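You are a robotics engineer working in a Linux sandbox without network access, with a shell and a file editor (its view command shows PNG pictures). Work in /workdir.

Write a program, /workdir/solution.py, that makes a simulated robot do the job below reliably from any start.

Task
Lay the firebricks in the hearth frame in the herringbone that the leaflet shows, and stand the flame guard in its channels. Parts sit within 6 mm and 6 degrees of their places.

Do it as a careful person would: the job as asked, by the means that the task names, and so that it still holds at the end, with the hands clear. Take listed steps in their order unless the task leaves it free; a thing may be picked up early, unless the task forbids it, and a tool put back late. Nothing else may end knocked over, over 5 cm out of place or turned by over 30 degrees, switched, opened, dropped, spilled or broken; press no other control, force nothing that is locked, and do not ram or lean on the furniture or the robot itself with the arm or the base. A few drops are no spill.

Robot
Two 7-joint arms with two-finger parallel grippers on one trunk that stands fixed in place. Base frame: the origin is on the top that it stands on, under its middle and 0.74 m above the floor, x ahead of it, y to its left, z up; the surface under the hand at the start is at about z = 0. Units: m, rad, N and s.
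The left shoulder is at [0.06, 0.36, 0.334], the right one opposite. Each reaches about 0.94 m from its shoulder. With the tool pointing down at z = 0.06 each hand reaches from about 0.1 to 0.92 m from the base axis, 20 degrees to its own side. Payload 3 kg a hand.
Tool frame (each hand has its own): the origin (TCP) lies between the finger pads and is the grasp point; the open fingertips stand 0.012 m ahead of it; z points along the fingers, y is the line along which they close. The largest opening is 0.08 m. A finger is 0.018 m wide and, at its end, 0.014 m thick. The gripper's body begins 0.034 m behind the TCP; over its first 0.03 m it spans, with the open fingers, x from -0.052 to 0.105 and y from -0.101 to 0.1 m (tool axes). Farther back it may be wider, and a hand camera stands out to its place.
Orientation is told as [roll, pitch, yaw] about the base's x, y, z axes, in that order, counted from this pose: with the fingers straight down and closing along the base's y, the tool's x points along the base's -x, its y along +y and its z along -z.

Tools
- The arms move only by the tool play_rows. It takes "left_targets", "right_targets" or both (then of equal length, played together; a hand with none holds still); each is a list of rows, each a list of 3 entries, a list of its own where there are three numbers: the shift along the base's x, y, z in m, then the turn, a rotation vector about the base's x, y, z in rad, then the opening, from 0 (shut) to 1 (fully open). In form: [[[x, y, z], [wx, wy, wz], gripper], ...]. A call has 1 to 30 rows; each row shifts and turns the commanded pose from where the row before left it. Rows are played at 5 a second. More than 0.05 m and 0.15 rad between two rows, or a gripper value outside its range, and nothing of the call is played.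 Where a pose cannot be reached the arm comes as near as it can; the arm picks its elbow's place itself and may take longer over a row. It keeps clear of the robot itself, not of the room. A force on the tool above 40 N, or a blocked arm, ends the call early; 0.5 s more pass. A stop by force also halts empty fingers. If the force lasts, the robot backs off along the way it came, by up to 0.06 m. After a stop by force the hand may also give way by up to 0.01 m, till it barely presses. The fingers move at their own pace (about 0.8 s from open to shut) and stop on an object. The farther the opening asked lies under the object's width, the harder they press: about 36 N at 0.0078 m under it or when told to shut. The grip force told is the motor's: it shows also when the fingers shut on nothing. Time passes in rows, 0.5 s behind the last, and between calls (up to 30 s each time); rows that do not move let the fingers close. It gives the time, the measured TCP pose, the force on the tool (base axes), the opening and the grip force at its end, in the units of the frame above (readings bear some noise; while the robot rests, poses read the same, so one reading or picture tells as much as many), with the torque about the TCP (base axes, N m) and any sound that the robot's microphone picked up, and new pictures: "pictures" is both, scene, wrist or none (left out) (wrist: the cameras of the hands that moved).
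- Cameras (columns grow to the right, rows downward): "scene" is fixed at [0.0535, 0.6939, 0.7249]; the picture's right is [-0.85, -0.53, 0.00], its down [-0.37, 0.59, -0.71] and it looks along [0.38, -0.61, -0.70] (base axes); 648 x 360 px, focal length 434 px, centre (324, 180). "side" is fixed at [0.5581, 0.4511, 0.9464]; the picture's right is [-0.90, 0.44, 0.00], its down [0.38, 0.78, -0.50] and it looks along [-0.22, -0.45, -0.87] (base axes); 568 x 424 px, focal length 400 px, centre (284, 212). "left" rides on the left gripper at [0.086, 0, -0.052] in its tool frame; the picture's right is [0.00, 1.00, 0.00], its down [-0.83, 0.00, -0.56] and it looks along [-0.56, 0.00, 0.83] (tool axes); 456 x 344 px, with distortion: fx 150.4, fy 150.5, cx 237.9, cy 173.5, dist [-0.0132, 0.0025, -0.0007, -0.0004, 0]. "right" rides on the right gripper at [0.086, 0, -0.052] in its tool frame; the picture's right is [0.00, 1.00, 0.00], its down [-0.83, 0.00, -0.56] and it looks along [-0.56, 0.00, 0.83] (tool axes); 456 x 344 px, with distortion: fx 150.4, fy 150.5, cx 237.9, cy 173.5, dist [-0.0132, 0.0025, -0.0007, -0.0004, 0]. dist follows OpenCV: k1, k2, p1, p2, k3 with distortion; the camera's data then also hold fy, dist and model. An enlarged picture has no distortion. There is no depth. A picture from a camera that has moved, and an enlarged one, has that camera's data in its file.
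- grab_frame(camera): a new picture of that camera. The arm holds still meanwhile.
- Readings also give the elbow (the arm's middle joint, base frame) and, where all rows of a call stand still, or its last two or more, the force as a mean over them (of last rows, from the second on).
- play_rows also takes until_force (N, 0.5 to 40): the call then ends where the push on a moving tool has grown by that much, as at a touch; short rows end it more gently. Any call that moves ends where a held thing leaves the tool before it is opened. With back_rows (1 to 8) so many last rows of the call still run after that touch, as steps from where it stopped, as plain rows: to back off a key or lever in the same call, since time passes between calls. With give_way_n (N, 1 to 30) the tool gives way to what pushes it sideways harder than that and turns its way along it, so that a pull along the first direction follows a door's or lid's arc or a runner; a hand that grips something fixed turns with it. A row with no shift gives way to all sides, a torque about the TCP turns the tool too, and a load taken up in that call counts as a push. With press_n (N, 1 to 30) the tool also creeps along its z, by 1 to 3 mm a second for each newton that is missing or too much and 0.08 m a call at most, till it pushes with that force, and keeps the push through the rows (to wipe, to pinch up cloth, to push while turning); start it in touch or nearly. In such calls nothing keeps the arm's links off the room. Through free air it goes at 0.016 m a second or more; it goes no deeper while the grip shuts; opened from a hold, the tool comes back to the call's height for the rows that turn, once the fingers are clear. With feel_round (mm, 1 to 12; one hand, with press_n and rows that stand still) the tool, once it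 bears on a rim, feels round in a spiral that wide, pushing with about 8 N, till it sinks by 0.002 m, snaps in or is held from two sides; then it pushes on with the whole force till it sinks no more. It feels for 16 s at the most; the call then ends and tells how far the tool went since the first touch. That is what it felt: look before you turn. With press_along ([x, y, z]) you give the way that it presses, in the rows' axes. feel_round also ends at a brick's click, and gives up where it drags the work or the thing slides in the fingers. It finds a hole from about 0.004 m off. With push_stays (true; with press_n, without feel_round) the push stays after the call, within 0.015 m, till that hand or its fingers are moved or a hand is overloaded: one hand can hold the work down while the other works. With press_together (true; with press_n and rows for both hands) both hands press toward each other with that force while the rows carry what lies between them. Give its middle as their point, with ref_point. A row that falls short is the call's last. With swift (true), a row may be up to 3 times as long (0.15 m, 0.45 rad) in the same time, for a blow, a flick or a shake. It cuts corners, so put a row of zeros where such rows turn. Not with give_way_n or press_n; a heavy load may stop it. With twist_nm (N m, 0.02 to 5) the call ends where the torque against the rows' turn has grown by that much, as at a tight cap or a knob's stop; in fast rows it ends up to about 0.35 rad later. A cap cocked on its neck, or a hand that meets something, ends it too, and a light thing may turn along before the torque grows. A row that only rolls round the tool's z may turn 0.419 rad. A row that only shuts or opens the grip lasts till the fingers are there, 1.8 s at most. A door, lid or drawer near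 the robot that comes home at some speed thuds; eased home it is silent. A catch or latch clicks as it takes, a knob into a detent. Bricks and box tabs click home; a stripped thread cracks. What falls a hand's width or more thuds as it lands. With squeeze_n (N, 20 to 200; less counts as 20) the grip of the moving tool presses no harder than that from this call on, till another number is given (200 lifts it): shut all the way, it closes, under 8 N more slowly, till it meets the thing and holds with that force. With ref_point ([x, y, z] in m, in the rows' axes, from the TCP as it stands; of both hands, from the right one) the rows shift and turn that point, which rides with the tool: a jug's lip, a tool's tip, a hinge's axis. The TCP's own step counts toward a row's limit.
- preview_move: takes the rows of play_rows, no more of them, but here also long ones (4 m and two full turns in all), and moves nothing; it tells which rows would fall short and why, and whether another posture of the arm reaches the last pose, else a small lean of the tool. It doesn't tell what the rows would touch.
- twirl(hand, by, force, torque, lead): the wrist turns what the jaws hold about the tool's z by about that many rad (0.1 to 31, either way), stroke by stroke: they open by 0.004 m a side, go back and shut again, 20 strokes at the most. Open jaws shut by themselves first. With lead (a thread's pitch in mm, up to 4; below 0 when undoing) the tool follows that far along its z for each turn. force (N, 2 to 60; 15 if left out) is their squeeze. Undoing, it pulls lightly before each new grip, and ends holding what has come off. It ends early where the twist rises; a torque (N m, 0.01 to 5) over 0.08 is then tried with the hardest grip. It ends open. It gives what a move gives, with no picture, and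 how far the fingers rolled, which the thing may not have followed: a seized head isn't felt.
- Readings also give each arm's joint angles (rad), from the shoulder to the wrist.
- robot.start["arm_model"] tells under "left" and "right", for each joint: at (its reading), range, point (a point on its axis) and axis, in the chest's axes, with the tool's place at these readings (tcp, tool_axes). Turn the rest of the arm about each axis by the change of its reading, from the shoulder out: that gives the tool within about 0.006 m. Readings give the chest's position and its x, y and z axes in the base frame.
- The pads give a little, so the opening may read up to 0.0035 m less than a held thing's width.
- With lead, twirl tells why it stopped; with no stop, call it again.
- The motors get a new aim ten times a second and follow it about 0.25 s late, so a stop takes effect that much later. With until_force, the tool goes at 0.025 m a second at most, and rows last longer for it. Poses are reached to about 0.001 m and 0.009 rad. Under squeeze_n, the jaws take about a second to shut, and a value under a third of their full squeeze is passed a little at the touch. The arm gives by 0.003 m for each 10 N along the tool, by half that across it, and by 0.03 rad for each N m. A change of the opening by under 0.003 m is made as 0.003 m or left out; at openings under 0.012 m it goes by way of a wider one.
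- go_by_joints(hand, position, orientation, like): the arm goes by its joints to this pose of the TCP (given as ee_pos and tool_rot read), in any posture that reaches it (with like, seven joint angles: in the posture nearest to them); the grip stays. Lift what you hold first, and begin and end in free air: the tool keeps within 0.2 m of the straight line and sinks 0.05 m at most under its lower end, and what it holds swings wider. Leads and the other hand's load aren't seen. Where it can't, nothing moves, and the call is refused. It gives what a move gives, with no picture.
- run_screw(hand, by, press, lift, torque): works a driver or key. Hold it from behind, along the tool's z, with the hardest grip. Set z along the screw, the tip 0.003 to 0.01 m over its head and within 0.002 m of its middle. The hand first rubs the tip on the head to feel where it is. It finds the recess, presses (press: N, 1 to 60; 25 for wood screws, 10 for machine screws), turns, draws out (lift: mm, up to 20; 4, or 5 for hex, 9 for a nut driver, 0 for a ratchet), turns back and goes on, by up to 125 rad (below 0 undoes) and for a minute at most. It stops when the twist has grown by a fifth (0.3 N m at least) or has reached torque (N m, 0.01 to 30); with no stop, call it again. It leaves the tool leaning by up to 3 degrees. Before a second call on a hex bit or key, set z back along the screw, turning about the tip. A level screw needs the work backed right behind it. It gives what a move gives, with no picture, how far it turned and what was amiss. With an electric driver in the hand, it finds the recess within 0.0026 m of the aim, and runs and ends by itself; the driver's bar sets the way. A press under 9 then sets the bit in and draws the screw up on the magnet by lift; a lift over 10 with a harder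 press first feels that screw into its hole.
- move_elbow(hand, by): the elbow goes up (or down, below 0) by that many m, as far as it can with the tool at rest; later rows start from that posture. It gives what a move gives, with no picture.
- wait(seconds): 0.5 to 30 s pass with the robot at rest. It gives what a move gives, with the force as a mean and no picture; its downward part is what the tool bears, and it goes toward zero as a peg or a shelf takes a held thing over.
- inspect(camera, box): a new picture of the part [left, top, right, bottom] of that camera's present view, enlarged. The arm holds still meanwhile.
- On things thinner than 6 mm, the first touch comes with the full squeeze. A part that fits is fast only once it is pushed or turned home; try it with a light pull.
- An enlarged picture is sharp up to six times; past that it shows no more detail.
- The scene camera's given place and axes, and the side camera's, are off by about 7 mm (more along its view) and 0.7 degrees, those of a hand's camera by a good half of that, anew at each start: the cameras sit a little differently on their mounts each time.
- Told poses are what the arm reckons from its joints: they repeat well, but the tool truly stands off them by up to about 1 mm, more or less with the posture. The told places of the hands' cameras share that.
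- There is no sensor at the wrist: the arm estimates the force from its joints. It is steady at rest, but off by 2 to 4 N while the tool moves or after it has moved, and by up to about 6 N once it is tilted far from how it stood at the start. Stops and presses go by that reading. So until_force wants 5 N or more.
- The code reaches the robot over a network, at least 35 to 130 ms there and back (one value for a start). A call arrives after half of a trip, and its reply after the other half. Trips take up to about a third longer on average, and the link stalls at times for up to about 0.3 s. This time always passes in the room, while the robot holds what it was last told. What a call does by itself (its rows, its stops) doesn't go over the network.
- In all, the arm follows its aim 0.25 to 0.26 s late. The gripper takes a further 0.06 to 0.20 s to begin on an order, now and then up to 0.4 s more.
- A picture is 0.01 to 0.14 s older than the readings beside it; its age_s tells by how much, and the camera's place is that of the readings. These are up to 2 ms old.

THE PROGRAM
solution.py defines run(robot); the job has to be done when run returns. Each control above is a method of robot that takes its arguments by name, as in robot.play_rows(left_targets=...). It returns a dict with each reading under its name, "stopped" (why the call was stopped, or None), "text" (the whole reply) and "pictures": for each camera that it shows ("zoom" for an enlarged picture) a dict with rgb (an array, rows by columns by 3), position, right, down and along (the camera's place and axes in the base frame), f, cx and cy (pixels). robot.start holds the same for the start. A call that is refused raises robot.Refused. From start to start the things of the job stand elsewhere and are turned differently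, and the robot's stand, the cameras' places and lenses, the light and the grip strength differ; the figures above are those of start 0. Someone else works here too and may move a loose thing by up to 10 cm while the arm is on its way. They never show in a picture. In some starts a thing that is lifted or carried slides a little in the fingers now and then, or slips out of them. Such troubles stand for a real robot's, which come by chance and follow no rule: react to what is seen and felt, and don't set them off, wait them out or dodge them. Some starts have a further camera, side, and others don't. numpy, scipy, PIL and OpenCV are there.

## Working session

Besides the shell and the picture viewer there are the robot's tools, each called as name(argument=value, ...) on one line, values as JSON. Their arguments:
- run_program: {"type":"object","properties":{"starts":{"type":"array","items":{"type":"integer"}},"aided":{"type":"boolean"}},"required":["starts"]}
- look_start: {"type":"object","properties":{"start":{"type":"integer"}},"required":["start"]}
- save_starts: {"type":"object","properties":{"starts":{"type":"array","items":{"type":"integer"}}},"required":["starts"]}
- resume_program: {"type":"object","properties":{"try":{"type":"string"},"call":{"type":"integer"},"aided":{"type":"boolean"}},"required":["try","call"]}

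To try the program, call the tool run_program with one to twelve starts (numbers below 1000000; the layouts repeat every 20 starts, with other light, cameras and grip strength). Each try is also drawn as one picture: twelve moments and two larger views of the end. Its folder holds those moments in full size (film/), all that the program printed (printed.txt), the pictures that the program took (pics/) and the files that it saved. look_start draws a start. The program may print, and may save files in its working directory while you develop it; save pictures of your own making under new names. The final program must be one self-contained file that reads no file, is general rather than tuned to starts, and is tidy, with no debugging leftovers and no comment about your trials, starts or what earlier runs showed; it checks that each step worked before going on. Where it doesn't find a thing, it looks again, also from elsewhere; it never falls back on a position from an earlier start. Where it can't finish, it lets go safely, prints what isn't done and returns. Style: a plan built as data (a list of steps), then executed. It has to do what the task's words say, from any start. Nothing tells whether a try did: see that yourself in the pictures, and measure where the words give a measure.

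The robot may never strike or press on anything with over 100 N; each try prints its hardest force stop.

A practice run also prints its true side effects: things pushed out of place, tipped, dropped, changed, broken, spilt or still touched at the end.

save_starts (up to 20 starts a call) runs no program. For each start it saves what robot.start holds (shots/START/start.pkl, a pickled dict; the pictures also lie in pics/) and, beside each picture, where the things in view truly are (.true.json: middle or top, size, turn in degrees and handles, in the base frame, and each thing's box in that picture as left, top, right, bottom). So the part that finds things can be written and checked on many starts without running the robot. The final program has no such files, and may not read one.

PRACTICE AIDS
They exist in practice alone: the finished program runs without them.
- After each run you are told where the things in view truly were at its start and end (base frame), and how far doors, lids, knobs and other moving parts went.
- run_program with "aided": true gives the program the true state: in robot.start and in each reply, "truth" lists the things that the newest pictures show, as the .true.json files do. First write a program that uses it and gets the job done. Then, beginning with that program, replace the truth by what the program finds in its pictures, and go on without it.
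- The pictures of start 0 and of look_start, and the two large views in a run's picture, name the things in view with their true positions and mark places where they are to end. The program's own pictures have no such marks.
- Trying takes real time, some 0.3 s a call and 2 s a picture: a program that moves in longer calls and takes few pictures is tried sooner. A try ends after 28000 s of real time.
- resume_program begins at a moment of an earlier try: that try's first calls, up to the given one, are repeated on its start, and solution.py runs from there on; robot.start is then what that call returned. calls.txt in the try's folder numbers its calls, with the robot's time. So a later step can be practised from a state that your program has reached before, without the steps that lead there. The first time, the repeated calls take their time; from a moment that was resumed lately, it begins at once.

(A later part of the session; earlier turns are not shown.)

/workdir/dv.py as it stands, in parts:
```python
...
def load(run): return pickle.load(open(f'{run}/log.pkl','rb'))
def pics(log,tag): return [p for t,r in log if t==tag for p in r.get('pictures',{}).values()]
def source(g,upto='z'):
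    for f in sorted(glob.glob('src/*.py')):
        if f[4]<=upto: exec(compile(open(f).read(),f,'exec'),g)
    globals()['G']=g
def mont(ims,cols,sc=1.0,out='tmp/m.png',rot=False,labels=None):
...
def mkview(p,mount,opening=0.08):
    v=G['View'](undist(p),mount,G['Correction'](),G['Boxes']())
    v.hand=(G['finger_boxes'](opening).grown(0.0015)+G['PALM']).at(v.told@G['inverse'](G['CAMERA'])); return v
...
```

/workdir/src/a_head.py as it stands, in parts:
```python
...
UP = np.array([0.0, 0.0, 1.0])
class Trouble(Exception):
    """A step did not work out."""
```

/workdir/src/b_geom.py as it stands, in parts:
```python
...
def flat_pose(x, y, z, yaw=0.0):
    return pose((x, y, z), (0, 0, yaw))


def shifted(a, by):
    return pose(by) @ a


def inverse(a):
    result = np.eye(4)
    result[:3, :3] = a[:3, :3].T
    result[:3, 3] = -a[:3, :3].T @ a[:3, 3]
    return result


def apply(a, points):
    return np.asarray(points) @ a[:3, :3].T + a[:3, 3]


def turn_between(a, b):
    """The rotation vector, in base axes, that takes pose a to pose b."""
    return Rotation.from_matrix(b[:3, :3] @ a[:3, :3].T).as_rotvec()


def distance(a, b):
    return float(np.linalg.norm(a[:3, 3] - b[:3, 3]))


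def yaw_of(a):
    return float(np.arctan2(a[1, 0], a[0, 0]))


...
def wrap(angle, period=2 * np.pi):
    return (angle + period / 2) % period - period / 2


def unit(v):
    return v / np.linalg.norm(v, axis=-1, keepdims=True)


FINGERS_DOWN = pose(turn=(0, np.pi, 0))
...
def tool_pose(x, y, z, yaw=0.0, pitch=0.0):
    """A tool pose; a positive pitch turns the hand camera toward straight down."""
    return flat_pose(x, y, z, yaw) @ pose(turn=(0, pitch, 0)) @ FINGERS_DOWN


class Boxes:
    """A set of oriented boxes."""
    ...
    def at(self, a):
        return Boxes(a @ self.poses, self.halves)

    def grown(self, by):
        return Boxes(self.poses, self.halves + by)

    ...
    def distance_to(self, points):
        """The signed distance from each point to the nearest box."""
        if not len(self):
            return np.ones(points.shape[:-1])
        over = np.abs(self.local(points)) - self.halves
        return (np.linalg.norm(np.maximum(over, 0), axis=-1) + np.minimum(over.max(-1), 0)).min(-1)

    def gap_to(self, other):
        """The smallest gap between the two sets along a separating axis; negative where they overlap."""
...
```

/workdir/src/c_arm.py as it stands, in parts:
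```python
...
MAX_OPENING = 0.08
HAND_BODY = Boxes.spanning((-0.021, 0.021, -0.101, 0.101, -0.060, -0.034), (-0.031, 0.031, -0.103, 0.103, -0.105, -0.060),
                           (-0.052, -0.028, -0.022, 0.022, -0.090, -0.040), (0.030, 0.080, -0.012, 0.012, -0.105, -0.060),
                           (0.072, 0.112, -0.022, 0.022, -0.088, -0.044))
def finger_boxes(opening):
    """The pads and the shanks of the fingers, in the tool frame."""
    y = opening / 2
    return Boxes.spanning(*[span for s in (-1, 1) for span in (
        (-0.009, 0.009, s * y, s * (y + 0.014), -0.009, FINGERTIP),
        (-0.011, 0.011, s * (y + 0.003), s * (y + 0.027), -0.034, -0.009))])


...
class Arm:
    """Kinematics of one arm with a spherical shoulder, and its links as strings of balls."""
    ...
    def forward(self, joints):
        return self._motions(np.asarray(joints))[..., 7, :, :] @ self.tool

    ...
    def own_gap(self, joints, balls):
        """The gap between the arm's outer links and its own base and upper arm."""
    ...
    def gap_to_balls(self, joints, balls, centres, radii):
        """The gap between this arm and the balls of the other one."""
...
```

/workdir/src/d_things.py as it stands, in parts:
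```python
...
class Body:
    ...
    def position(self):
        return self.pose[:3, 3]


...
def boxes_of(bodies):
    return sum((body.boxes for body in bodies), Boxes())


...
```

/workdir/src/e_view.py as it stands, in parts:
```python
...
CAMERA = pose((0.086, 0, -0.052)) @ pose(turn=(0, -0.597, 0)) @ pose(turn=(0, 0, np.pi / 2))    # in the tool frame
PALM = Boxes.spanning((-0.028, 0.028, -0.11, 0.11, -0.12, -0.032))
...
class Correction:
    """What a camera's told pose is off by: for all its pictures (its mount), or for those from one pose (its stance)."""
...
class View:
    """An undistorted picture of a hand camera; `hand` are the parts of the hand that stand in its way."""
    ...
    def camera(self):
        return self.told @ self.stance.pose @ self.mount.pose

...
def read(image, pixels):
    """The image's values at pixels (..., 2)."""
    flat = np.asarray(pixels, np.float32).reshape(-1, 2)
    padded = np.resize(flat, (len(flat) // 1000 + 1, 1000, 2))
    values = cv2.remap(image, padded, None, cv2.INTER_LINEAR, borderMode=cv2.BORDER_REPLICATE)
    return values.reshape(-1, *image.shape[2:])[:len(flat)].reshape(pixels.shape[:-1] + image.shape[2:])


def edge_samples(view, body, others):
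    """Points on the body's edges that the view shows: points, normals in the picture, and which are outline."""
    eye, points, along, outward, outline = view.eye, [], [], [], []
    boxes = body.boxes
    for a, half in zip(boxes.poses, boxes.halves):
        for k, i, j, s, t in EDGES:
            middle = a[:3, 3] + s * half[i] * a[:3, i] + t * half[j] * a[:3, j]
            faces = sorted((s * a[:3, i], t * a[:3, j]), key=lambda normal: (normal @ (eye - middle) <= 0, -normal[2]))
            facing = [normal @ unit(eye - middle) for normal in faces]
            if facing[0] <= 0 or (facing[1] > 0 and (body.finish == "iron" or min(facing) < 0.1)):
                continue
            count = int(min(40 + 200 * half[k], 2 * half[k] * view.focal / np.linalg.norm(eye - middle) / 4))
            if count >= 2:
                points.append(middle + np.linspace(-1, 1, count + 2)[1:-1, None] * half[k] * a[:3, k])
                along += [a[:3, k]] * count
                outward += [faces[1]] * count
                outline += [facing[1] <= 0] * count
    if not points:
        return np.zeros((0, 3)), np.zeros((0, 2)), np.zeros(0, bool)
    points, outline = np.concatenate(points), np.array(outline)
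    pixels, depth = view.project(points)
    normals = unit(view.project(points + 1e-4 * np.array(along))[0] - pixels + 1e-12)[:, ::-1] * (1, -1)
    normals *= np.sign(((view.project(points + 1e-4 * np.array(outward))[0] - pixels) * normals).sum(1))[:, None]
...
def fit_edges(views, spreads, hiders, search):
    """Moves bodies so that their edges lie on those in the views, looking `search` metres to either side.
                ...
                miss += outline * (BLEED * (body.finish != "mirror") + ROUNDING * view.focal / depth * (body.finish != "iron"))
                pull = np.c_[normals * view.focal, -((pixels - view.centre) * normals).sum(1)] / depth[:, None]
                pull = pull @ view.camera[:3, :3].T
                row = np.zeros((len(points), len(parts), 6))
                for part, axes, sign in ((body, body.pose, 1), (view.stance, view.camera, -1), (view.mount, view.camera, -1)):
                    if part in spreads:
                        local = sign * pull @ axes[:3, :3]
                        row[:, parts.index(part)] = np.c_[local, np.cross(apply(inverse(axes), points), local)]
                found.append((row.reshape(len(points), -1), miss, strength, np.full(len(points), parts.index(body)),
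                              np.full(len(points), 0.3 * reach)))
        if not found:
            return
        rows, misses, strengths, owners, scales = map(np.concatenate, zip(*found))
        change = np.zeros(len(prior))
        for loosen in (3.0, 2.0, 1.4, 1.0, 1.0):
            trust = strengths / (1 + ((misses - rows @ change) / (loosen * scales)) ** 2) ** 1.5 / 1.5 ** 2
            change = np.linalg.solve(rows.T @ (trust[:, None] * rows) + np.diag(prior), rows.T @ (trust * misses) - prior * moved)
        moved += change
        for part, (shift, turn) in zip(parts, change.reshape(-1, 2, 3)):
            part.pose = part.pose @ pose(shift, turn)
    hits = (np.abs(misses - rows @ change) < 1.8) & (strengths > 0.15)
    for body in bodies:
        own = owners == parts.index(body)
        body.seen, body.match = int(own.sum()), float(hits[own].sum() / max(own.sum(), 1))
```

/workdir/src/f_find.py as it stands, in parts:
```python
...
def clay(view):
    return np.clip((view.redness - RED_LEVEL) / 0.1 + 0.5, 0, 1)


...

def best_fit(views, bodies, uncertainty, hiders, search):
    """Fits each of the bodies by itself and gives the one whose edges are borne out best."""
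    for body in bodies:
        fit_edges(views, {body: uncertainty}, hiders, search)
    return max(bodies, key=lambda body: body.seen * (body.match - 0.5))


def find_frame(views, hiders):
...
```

View /workdir/tmp/m.png

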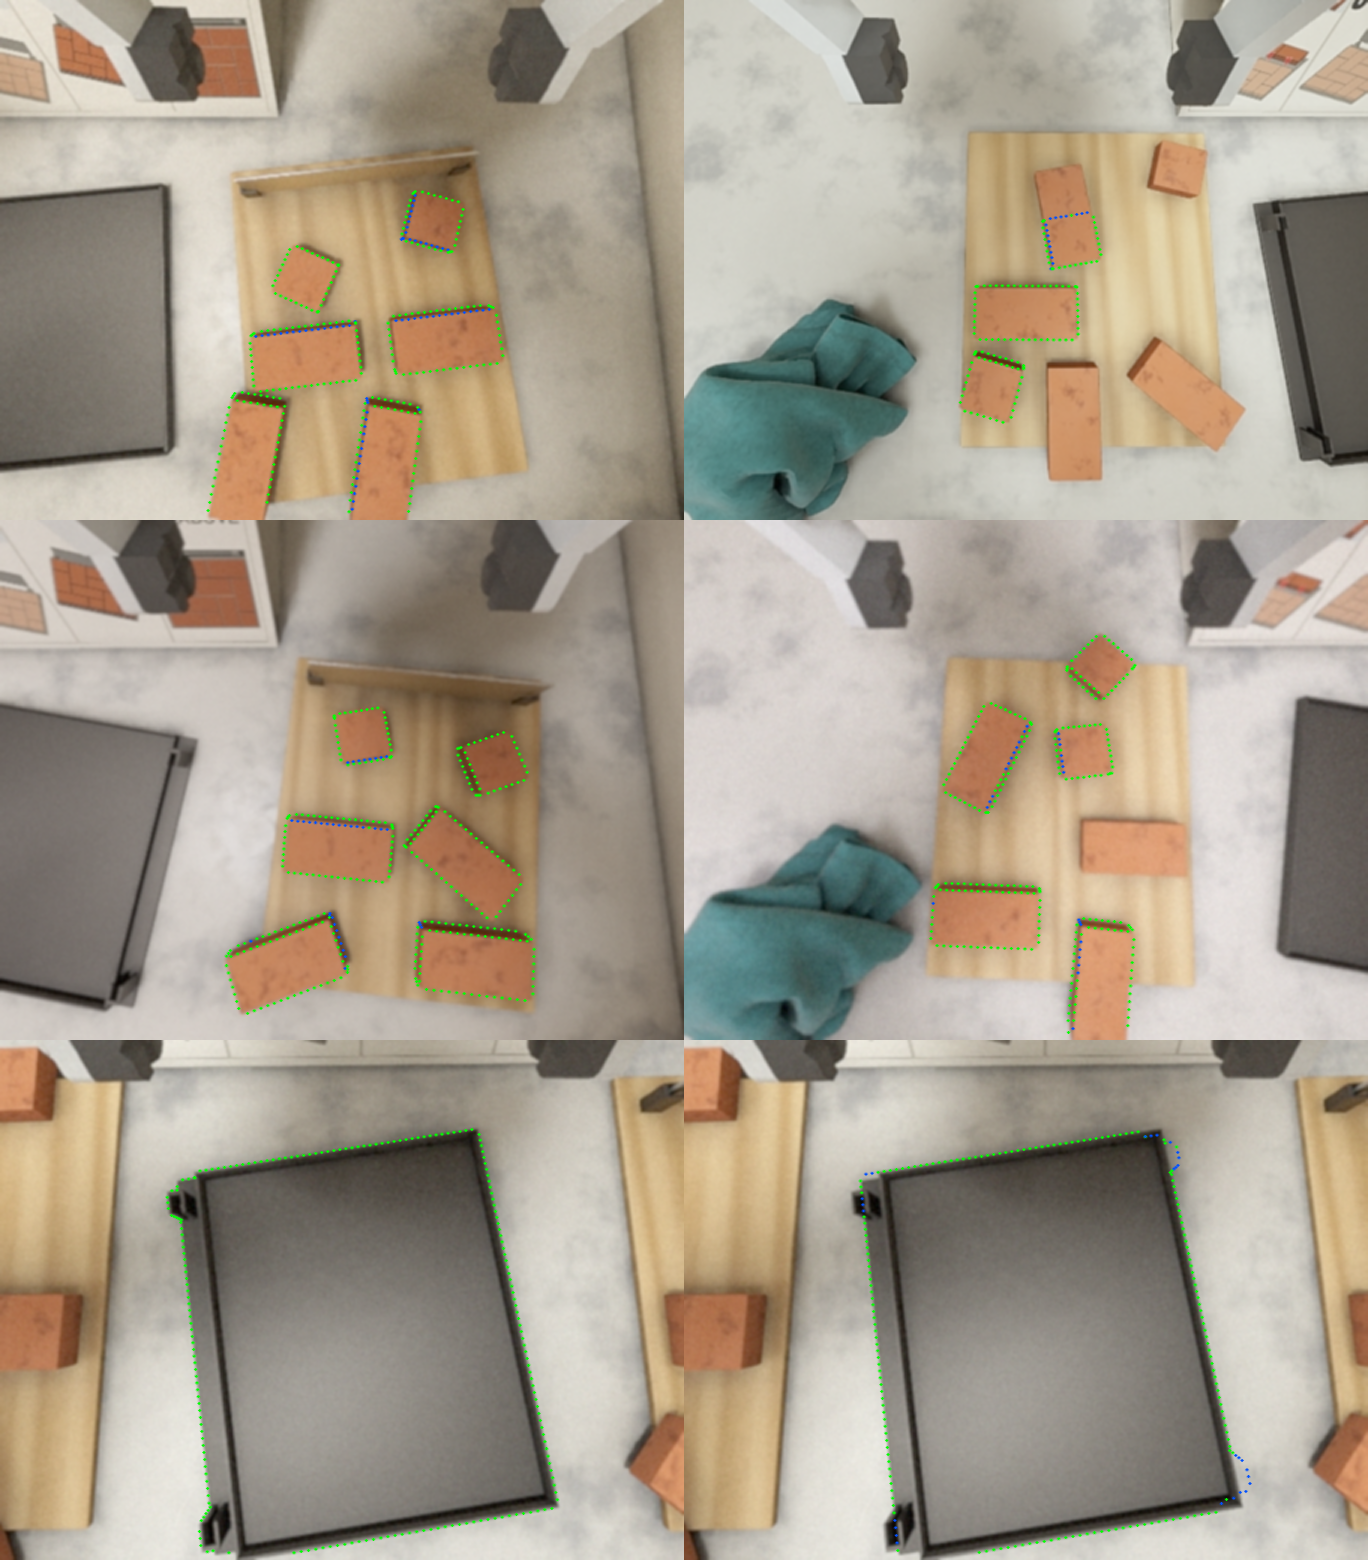

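```bash
cd /workdir; python - <<'E'
s=open('src/e_view.py').read()
s=s.replace('''            facing = [normal @ unit(eye - middle) for normal in faces]
            if facing[0] <= 0 or (facing[1] > 0 and (body.finish == "iron" or min(facing) < 0.1)):
                continue
            count = int(min(40 + 200 * half[k], 2 * half[k] * view.focal / np.linalg.norm(eye - middle) / 4))
''','''            facing = [normal @ unit(eye - middle) for normal in faces]
            scale = view.focal / np.linalg.norm(eye - middle)
            narrowest = 2 * scale * min(s * a[:3, i] @ unit(eye - middle) * half[j], t * a[:3, j] @ unit(eye - middle) * half[i])
            if facing[0] <= 0 or (facing[1] > 0 and (body.finish == "iron" or narrowest < 4)):
                continue
            count = int(min(40 + 200 * half[k], half[k] * scale / 2))
''')
s=s.replace('''                found.append((row.reshape(len(points), -1), miss, strength, np.full(len(points), parts.index(body)),
                              np.full(len(points), 0.3 * reach)))''','''                found.append((row.reshape(len(points), -1), miss, strength, outline, np.full(len(points), parts.index(body)),
                              np.full(len(points), 0.3 * reach)))''')
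s=s.replace("rows, misses, strengths, owners, scales = map","rows, misses, strengths, outlines, owners, scales = map")
s=s.replace("        own = owners == parts.index(body)\n","        own = (owners == parts.index(body)) & (outlines | hits)\n")
open('src/e_view.py','w').write(s)
s=open('src/f_find.py').read()
s=s.replace('''    return max(bodies, key=lambda body: body.seen * (body.match - 0.5))''','''    return max(bodies, key=lambda body: body.match * body.seen / (body.seen + 10))''')
s=s.replace('''def best_fit(views, bodies, uncertainty, hiders, search):
    """Fits each of the bodies by itself and gives the one whose edges are borne out best."""
    for body in bodies:
        fit_edges(views, {body: uncertainty}, hiders, search)''','''def best_fit(views, bodies, uncertainty, hiders, search):
    """Fits each of the bodies by itself and gives the one whose edges are borne out best."""
    for body, reach in itertools.product(bodies, (search, search / 2)):
        fit_edges(views, {body: uncertainty}, hiders, reach)''')
open('src/f_find.py','w').write(s)
E
python tmp/t17.py | grep frame; python tmp/t18.py | grep -v holders
cat > src/g_hand.py <<'E'
# ---------------------------------------------------------------------------------- moving the hands

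@dataclass
class Scene:
    """What is known of the room and of the things in it."""
    room: Boxes = field(default_factory=lambda: TRUNK)
    frame: Body = None
    holders: Body = None
    guard: Body = None
    loose: list = field(default_factory=list)
    laid: dict = field(default_factory=dict)

    def boxes(self, *without):
        things = [self.frame, self.holders, self.guard, *self.loose, *self.laid.values()]
        return self.room + boxes_of(thing for thing in things if thing and thing not in without)


def glide(a, b, step=0.04, long_way=False):
    """The poses of the rows that lead from a to b."""
    swing = wrap(yaw_of(b) - yaw_of(a))
    swing -= long_way * np.copysign(2 * np.pi, swing)
    lean = turn_between(a, flat_pose(0, 0, 0, -swing) @ b)
    count = int(max(distance(a, b) / step, (abs(swing) + np.linalg.norm(lean)) / 0.13)) + 1
    return [flat_pose(*(a[:3, 3] + t * (b[:3, 3] - a[:3, 3])), t * swing) @ pose(turn=t * lean) @ shifted(a, -a[:3, 3])
            for t in np.arange(1, count + 1) / count]


def raised(a, by):
    return shifted(a, by * UP)


def hand_boxes(opening):
    return HAND_BODY + finger_boxes(opening)


class Hand:
    """One arm with its gripper and camera. `load` is the body that it holds, `held` that body's pose in the tool frame."""

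    def __init__(self, robot, side, readings, scene):
        self.robot, self.side, self.readings, self.scene = robot, side, readings, scene
        chest = pose(readings["chest position"])
        chest[:3, :3] = np.array(readings["chest axes"]).T
        self.arm = Arm(readings["arm_model"][side], chest)
        self.lens = readings["pictures"][side]
        self.mount, self.stance = Correction(), Correction()
        self.rest = tool_pose(0.40, self.arm.shoulder[1], 0.45)
        self.resting = self.joints
        self.other = self.load = self.held = None
        self.gap = MAX_OPENING

    @property
    def pose(self):
        result = pose(self.readings[f"{self.side}_ee_pos"])
        result[:3, :3] = Rotation.from_euler("xyz", self.readings[f"{self.side}_tool_rot"]).as_matrix()
        return result @ FINGERS_DOWN

    @property
    def joints(self):
        return np.array(self.readings[f"{self.side}_joint angles"])

    @property
    def opening(self):
        return self.readings[f"{self.side}_opening"]

    @property
    def shell(self):
        """The hand and its load, in the tool frame."""
        return hand_boxes(max(self.gap, self.opening)) + (self.load.shape.at(self.held) if self.load else Boxes())

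    # ---- looking

    def look(self, points=None, margin=6):
        """A picture of all that the camera sees, or one enlarged to these points."""
        size = np.array(self.lens["rgb"].shape[1::-1])
        box = [0, 0, *size]
        if points is not None:
            local = apply(inverse(self.pose @ CAMERA @ self.mount.pose), points)
            pixels = self.lens["f"] * local[:, :2] / np.maximum(local[:, 2:], 0.01) + (self.lens["cx"], self.lens["cy"])
            low, high = (pixels.min(0) - margin).clip(0, size), (pixels.max(0) + margin).clip(0, size)
            half = size / 2 * np.clip(((high - low) / size).max(), 1 / 6, 1)
            middle = ((low + high) / 2).clip(half, size - half)
            box = [*(middle - half), *(middle + half)]
        picture = self.robot.inspect(camera=self.side, box=[int(round(v)) for v in box])["pictures"]["zoom"]
        return View(picture, self.mount, self.stance, (finger_boxes(self.opening).grown(0.0015) + PALM).at(self.pose))

    # ---- single moves

    def command(self, control, **arguments):
        reply = control(**arguments)
        self.readings.update(reply)
        self.stance = Correction()
        if self.load:
            self.load.pose = self.pose @ self.held
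        if reply["stopped"]:
            raise Trouble(f"the {self.side} hand was stopped: {reply['stopped']}")

    def rows(self, path):
        return {f"{self.side}_targets": [[(b[:3, 3] - a[:3, 3]).tolist(), turn_between(a, b).tolist(), self.gap / MAX_OPENING]
                                         for a, b in zip([self.pose] + path, path)]}

    def follow(self, path, **options):
        for first in range(0, len(path), 30):
            part = path[first:first + 30]
            self.command(self.robot.play_rows, **self.rows(part), **options)
            if distance(self.pose, part[-1]) > 0.006 or np.linalg.norm(turn_between(self.pose, part[-1])) > 0.05:
                raise Trouble(f"the {self.side} arm fell short")

    def move(self, goal, step=0.02, **options):
        self.follow(glide(self.pose, goal, step) + [goal], **options)

    def settle(self, goal):
        """Takes out what is left of a move's error."""
        for _ in range(3):
            if distance(self.pose, goal) > 0.0003 or np.linalg.norm(turn_between(self.pose, goal)) > 0.003:
                self.move(goal, 0.005)

    def feel_to(self, goal, force=12):
        """Moves slowly, so that a touch stops the hand gently."""
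        self.move(goal, 0.003, until_force=force)

    def open(self, gap):
        self.gap, self.load = gap, None
        self.follow([self.pose] * 2)

    def shut(self):
        self.gap = 0.0
        self.follow([self.pose] * 2)

    def hold(self, body):
        self.load, self.held = body, inverse(self.pose) @ body.pose

    # ---- postures and routes

    def slack(self, joints, others=None):
        """The room that postures have to spare toward the arm itself, the other arm and the room."""
        arm, balls = self.arm, self.arm.balls(joints)
        other = self.other.arm.balls(self.other.joints if others is None else others)
        outer = (arm.links >= 2) & (arm.links <= 7)
        return np.min([arm.own_gap(joints, balls) - 0.029, arm.gap_to_balls(joints, balls, other, self.other.arm.radii) - 0.03,
                       (self.scene.room.distance_to(balls[..., outer, :]) - arm.radii[outer]).min(-1) - 0.012], 0)

    def strain(self, joints):
        """How awkward postures are: about 0.5 with the elbow up, 2 with the wrist turned over."""
        ends = np.minimum(joints - self.arm.low, self.arm.high - joints)
        return 0.3 * np.abs(joints[..., 2]) + 0.6 * np.abs(joints[..., 4]) + 2 * np.maximum(0.25 - ends, 0).sum(-1)

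    def track(self, joints, path, others=None):
        """The postures along a path from these joints; None where the arm cannot follow it freely."""
        postures = self.arm.track(joints, path) if path else joints[None]
        return postures if postures is not None and self.slack(postures, others).min() > 0 else None

    def postures(self, goal, then=(), others=None):
        """Postures at the goal from which the arm can go on along `then`, the least awkward first."""
        joints = self.arm.postures(goal).reshape(-1, 7)
        joints = joints[~np.isnan(joints[:, 0])]
        tried = []
        for posture in joints[self.slack(joints, others) > 0] if len(joints) else ():
            tried.append((self.strain(posture), posture))
        last = None
        for _, posture in sorted(tried, key=lambda pair: pair[0])[:40]:
            if last is None or np.abs(posture - last).max() > 0.15:
                last = posture
                if self.track(posture, list(then), others) is not None:
                    yield posture

    def allowed(self, path):
        """Asks the robot whether it can follow the path."""
        thinned = path[::-len(path) // 30][::-1]
        return not path or "fall short" not in self.robot.preview_move(**self.rows(thinned))["text"]

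    def routes(self, goal):
        """Paths to the goal, up, across and down, on which the hand and its load touch nothing; the lowest first."""
        start, shell, things = self.pose, self.shell, self.scene.boxes(self.load)
        step = 0.025 if self.load else 0.04
        for height, detour, long_way in itertools.product((0.0, 0.075, 0.095, 0.125, 0.18, 0.32), (False, True), (False, True)):
            a, b = (raised(end, max(0.0, height - end[2, 3])) for end in (start, goal))
            across = glide(a, b, step, long_way)
            if detour:
                middle = across[len(across) // 2]
                middle = shifted(middle, (0.37 - middle[0, 3], 0, 0))
                across = glide(a, middle, step) + glide(middle, b, step)
            if all(shell.at(tool).gap_to(things) > 0.009 for tool in across[::-1] + [a]):
                yield glide(start, a, 0.02) + [a] + across + [b] + glide(b, goal, 0.025)

    def sweeps(self, posture):
        """Ways in joint space to the posture, as lists of postures, on which nothing is touched."""
        start, shell, things = self.joints, self.shell, self.scene.boxes(self.load)
        for shoulder, elbow in ((0, 0), (0.15, 0.15), (0.1, 0.35), (0.4, 0.1), (0.4, 0.4), (0.3, 0.8), (0.8, 0.5)):
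            lift = np.array([0, shoulder, 0, elbow, 0, 0, 0])
            stops = [start, *(start + t * (posture - start) - lift * min(1, 4 * t * (1 - t) + 0.25) for t in (0.25, 0.5, 0.75)), posture]
            sweep = np.concatenate([np.linspace(a, b, int(np.abs(b - a).max() / 0.06) + 2) for a, b in zip(stops, stops[1:])])
            if (((sweep > self.arm.low) & (sweep < self.arm.high)).all() and self.slack(sweep).min() > -0.005
                    and all(shell.at(tool).gap_to(things) > 0.012 for tool in self.arm.forward(sweep))):
                yield stops[1:]

    def swing(self, stops):
        for posture in stops:
            tool = self.arm.forward(posture)
            orientation = Rotation.from_matrix((tool @ FINGERS_DOWN)[:3, :3]).as_euler("xyz")
            try:
                self.command(self.robot.go_by_joints, hand=self.side, position=tool[:3, 3].tolist(),
                             orientation=orientation.tolist(), like=posture.tolist())
            except self.robot.Refused as refusal:
                raise Trouble(f"the {self.side} arm cannot change its posture: {refusal}") from refusal

    def travel(self, choices):
        """Goes to one of the choices (goal, then), so that the arm can go on along `then`. Gives that choice's index."""
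        best = [next(self.postures(*choice), None) for choice in choices]
        order = sorted((k for k, posture in enumerate(best) if posture is not None), key=lambda k: (
            2 * self.strain(best[k]) + 0.3 * abs(best[k][6] - self.joints[6])))
        for k in order:
            goal, then = choices[k]
            for path in itertools.islice(self.routes(goal), 8):
                postures = self.track(self.joints, path + list(then))
                if (postures is not None and self.strain(postures[len(path) - 1]) < self.strain(best[k]) + 0.6
                        and self.allowed(path + list(then))):
                    self.follow(path)
                    return k
        for k, above, rise in itertools.product(order, (0.0, 0.03, 0.08), (0.0, 0.03)):
            goal, then = choices[k]
            climb, descent = glide(self.pose, raised(self.pose, rise), 0.01), glide(raised(goal, above), goal, 0.02)
            if rise and (self.track(self.joints, climb) is None or not self.allowed(climb)):
                continue
            for posture in itertools.islice(self.postures(raised(goal, above), descent + list(then)), 4):
                stops = next(self.sweeps(posture), None)
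                if stops:
                    self.swing(stops)
                    if self.allowed(descent + list(then)):
                        self.follow(descent)
                        return k
        raise Trouble(f"the {self.side} arm finds no way")

    def go(self, goal):
        self.travel([(goal, ())])

    def park(self):
        if distance(self.pose, self.rest) > 0.01:
            self.go(self.rest)
            self.resting = self.joints


E
```

```text
   wall -0.652 frame [3.99 1.3  1.29] -0.1 1.0 308 1.4
   wall -0.694 frame [  3.45  -2.01 -10.78] -0.5 1.0 302 1.3
   wall -0.648 frame [-0.07  1.86  4.23] 0.3 1.0 319 1.3
   wall -0.654 frame [-0.49  1.13 -0.36] -0.0 1.0 317 1.3
   wall -0.65 frame [-3.41 -0.79 -6.5 ] -0.3 1.0 306 1.3
   wall -0.696 frame [-1.55  7.39 -7.68] -0.3 1.0 306 1.3
   wall -0.638 frame [-1.34 13.28 11.08] -179.2 0.88 316 1.3
   wall -0.656 frame [-4.02 -1.83 -0.92] -0.8 1.0 315 1.3
   wall -0.538 frame [-1.6   3.19  0.88] 0.5 1.0 277 1.3
   wall -0.656 frame [-3.39 -0.37 -9.96] 0.1 1.0 304 1.4
    12 12 2/0/2/0.89 3/-1/-12/1.00 2/-0/4/1.00 3/2/-1/0.96 2/-2/-1/0.94 2/0/1/1.00 2/1/2/0.95 1/0/4/0.99 1/0/1/0.99 1/1/2/1.00 1/-1/5/1.00 1/1/-3/1.00 2.4
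    11 12 2/0/1/0.97 4/-0/4/1.00 4/0/4/0.96 3/-0/2/0.98 2/1/1/1.00 4/1/3/1.00 1/-0/1/1.00 1/1/1/0.98 KIND25/-0/5/0.81 KIND24/-1/4/0.79 KIND25/0/4/0.81 2.5
    12 12 5/-0/2/0.99 2/-1/3/1.00 2/-1/1/1.00 3/-0/-11/1.00 1/-0/6/1.00 1/3/9/0.95 1/0/4/1.00 5/0/2/1.00 1/0/3/1.00 1/0/2/1.00 2/0/3/1.00 1/-0/4/1.00 2.4
    12 12 3/-1/7/0.94 4/1/5/1.00 4/0/1/1.00 2/0/1/0.95 2/2/6/1.00 2/1/4/0.96 1/-1/3/1.00 2/-1/2/1.00 2/-0/1/1.00 3/0/-13/1.00 2/-0/5/1.00 0/0/3/1.00 2.4
    12 12 3/-1/8/0.99 3/0/5/1.00 3/-0/2/1.00 3/1/6/1.00 3/-2/-1/0.98 3/-1/5/1.00 3/-0/7/0.99 1/0/1/0.99 1/-0/3/1.00 2/0/1/0.99 2/-0/1/1.00 2/-1/-11/0.98 2.4
    12 12 4/1/12/0.99 2/1/0/0.88 1/0/2/1.00 2/1/2/0.96 2/0/3/1.00 1/-0/1/0.98 1/-1/3/0.99 4/0/10/0.89 2/-0/1/0.93 2/-0/7/0.98 1/-1/4/1.00 2/1/7/1.00 2.4
1.0 317 [ 0.34 -0.05  0.01]
0.8793650793650793 315 [ 0.34 -0.04  0.01]
    12 12 6/0/6/0.93 11/1/2/1.00 9/0/5/0.98 9/0/3/1.00 9/-0/2/0.99 8/-1/4/1.00 1/0/1/1.00 1/0/2/1.00 0/0/2/0.98 1/1/2/0.99 2/-1/-2/0.99 KIND26/0/6/0.77 2.4
    12 12 4/1/7/1.00 3/0/2/1.00 2/-1/3/0.95 3/1/1/1.00 2/0/3/1.00 4/-1/7/1.00 3/0/4/1.00 1/0/1/1.00 1/1/-1/0.98 1/1/1/0.97 2/-1/5/1.00 2/0/1/1.00 2.4
    11 12 5/1/2/0.98 3/-0/1/0.95 4/-0/5/0.92 4/0/4/1.00 KIND27/5/-6/0.67 4/0/1/1.00 3/0/5/1.00 1/1/-2/1.00 0/1/3/1.00 2/0/1/1.00 KIND26/-1/4/0.84 2.5
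    10 12 4/0/2/1.00 2/0/7/1.00 2/0/2/1.00 8/0/-6/0.94 2/0/2/1.00 3/1/5/1.00 3/2/-4/1.00 KIND24/1/2/0.80 KIND27/2/5/0.76 3/-1/3/0.98 2.4
```

```bash
cd /workdir; cat > tmp/t19.py <<'E'
import sys; sys.path.insert(0,'.')
from dv import *
source(globals(),'f')
ims=[]
for s in (2,9,10):
    L=load(f'runs/004_start{s}'); m=Correction()
    v=mkview(pics(L,'lbz')[0],m); ims+=[v.rgb,clay(v)*255,np.clip(v.redness*400+100,0,255)]
mont(ims,3,0.9,rot=True)
L=load(f'runs/004_start7'); m=Correction(); fv=[mkview(pics(L,'fr')[0],m),mkview(pics(L,'frz')[0],m)]
old=fit_edges
def fit_edges(v,sp,h,s):
    b=list(sp)[0]; p=b.position.copy(),yaw_of(b.pose); old(v,sp,h,s); print(p,b.position*1000,yaw_of(b.pose),b.match)
find_frame(fv,Boxes())
E
python tmp/t19.py
```

```text
(array([ 0.34, -0.06,  0.  ]), 0.16000000000000003) [331.87 -61.2  -11.26] 0.15356053468456213 0.7181208053691275
(array([ 0.33, -0.06, -0.01]), 0.15356053468456213) [331.77 -61.24 -11.55] 0.15350869202786838 0.7214765100671141
(array([ 0.33, -0.04,  0.  ]), -2.9815926535897934) [340.04 -37.98  11.  ] -2.9878582671889324 0.8761904761904762
(array([ 0.34, -0.04,  0.01]), -2.9878582671889324) [340.08 -37.95  11.08] -2.987796463887241 0.879746835443038
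```

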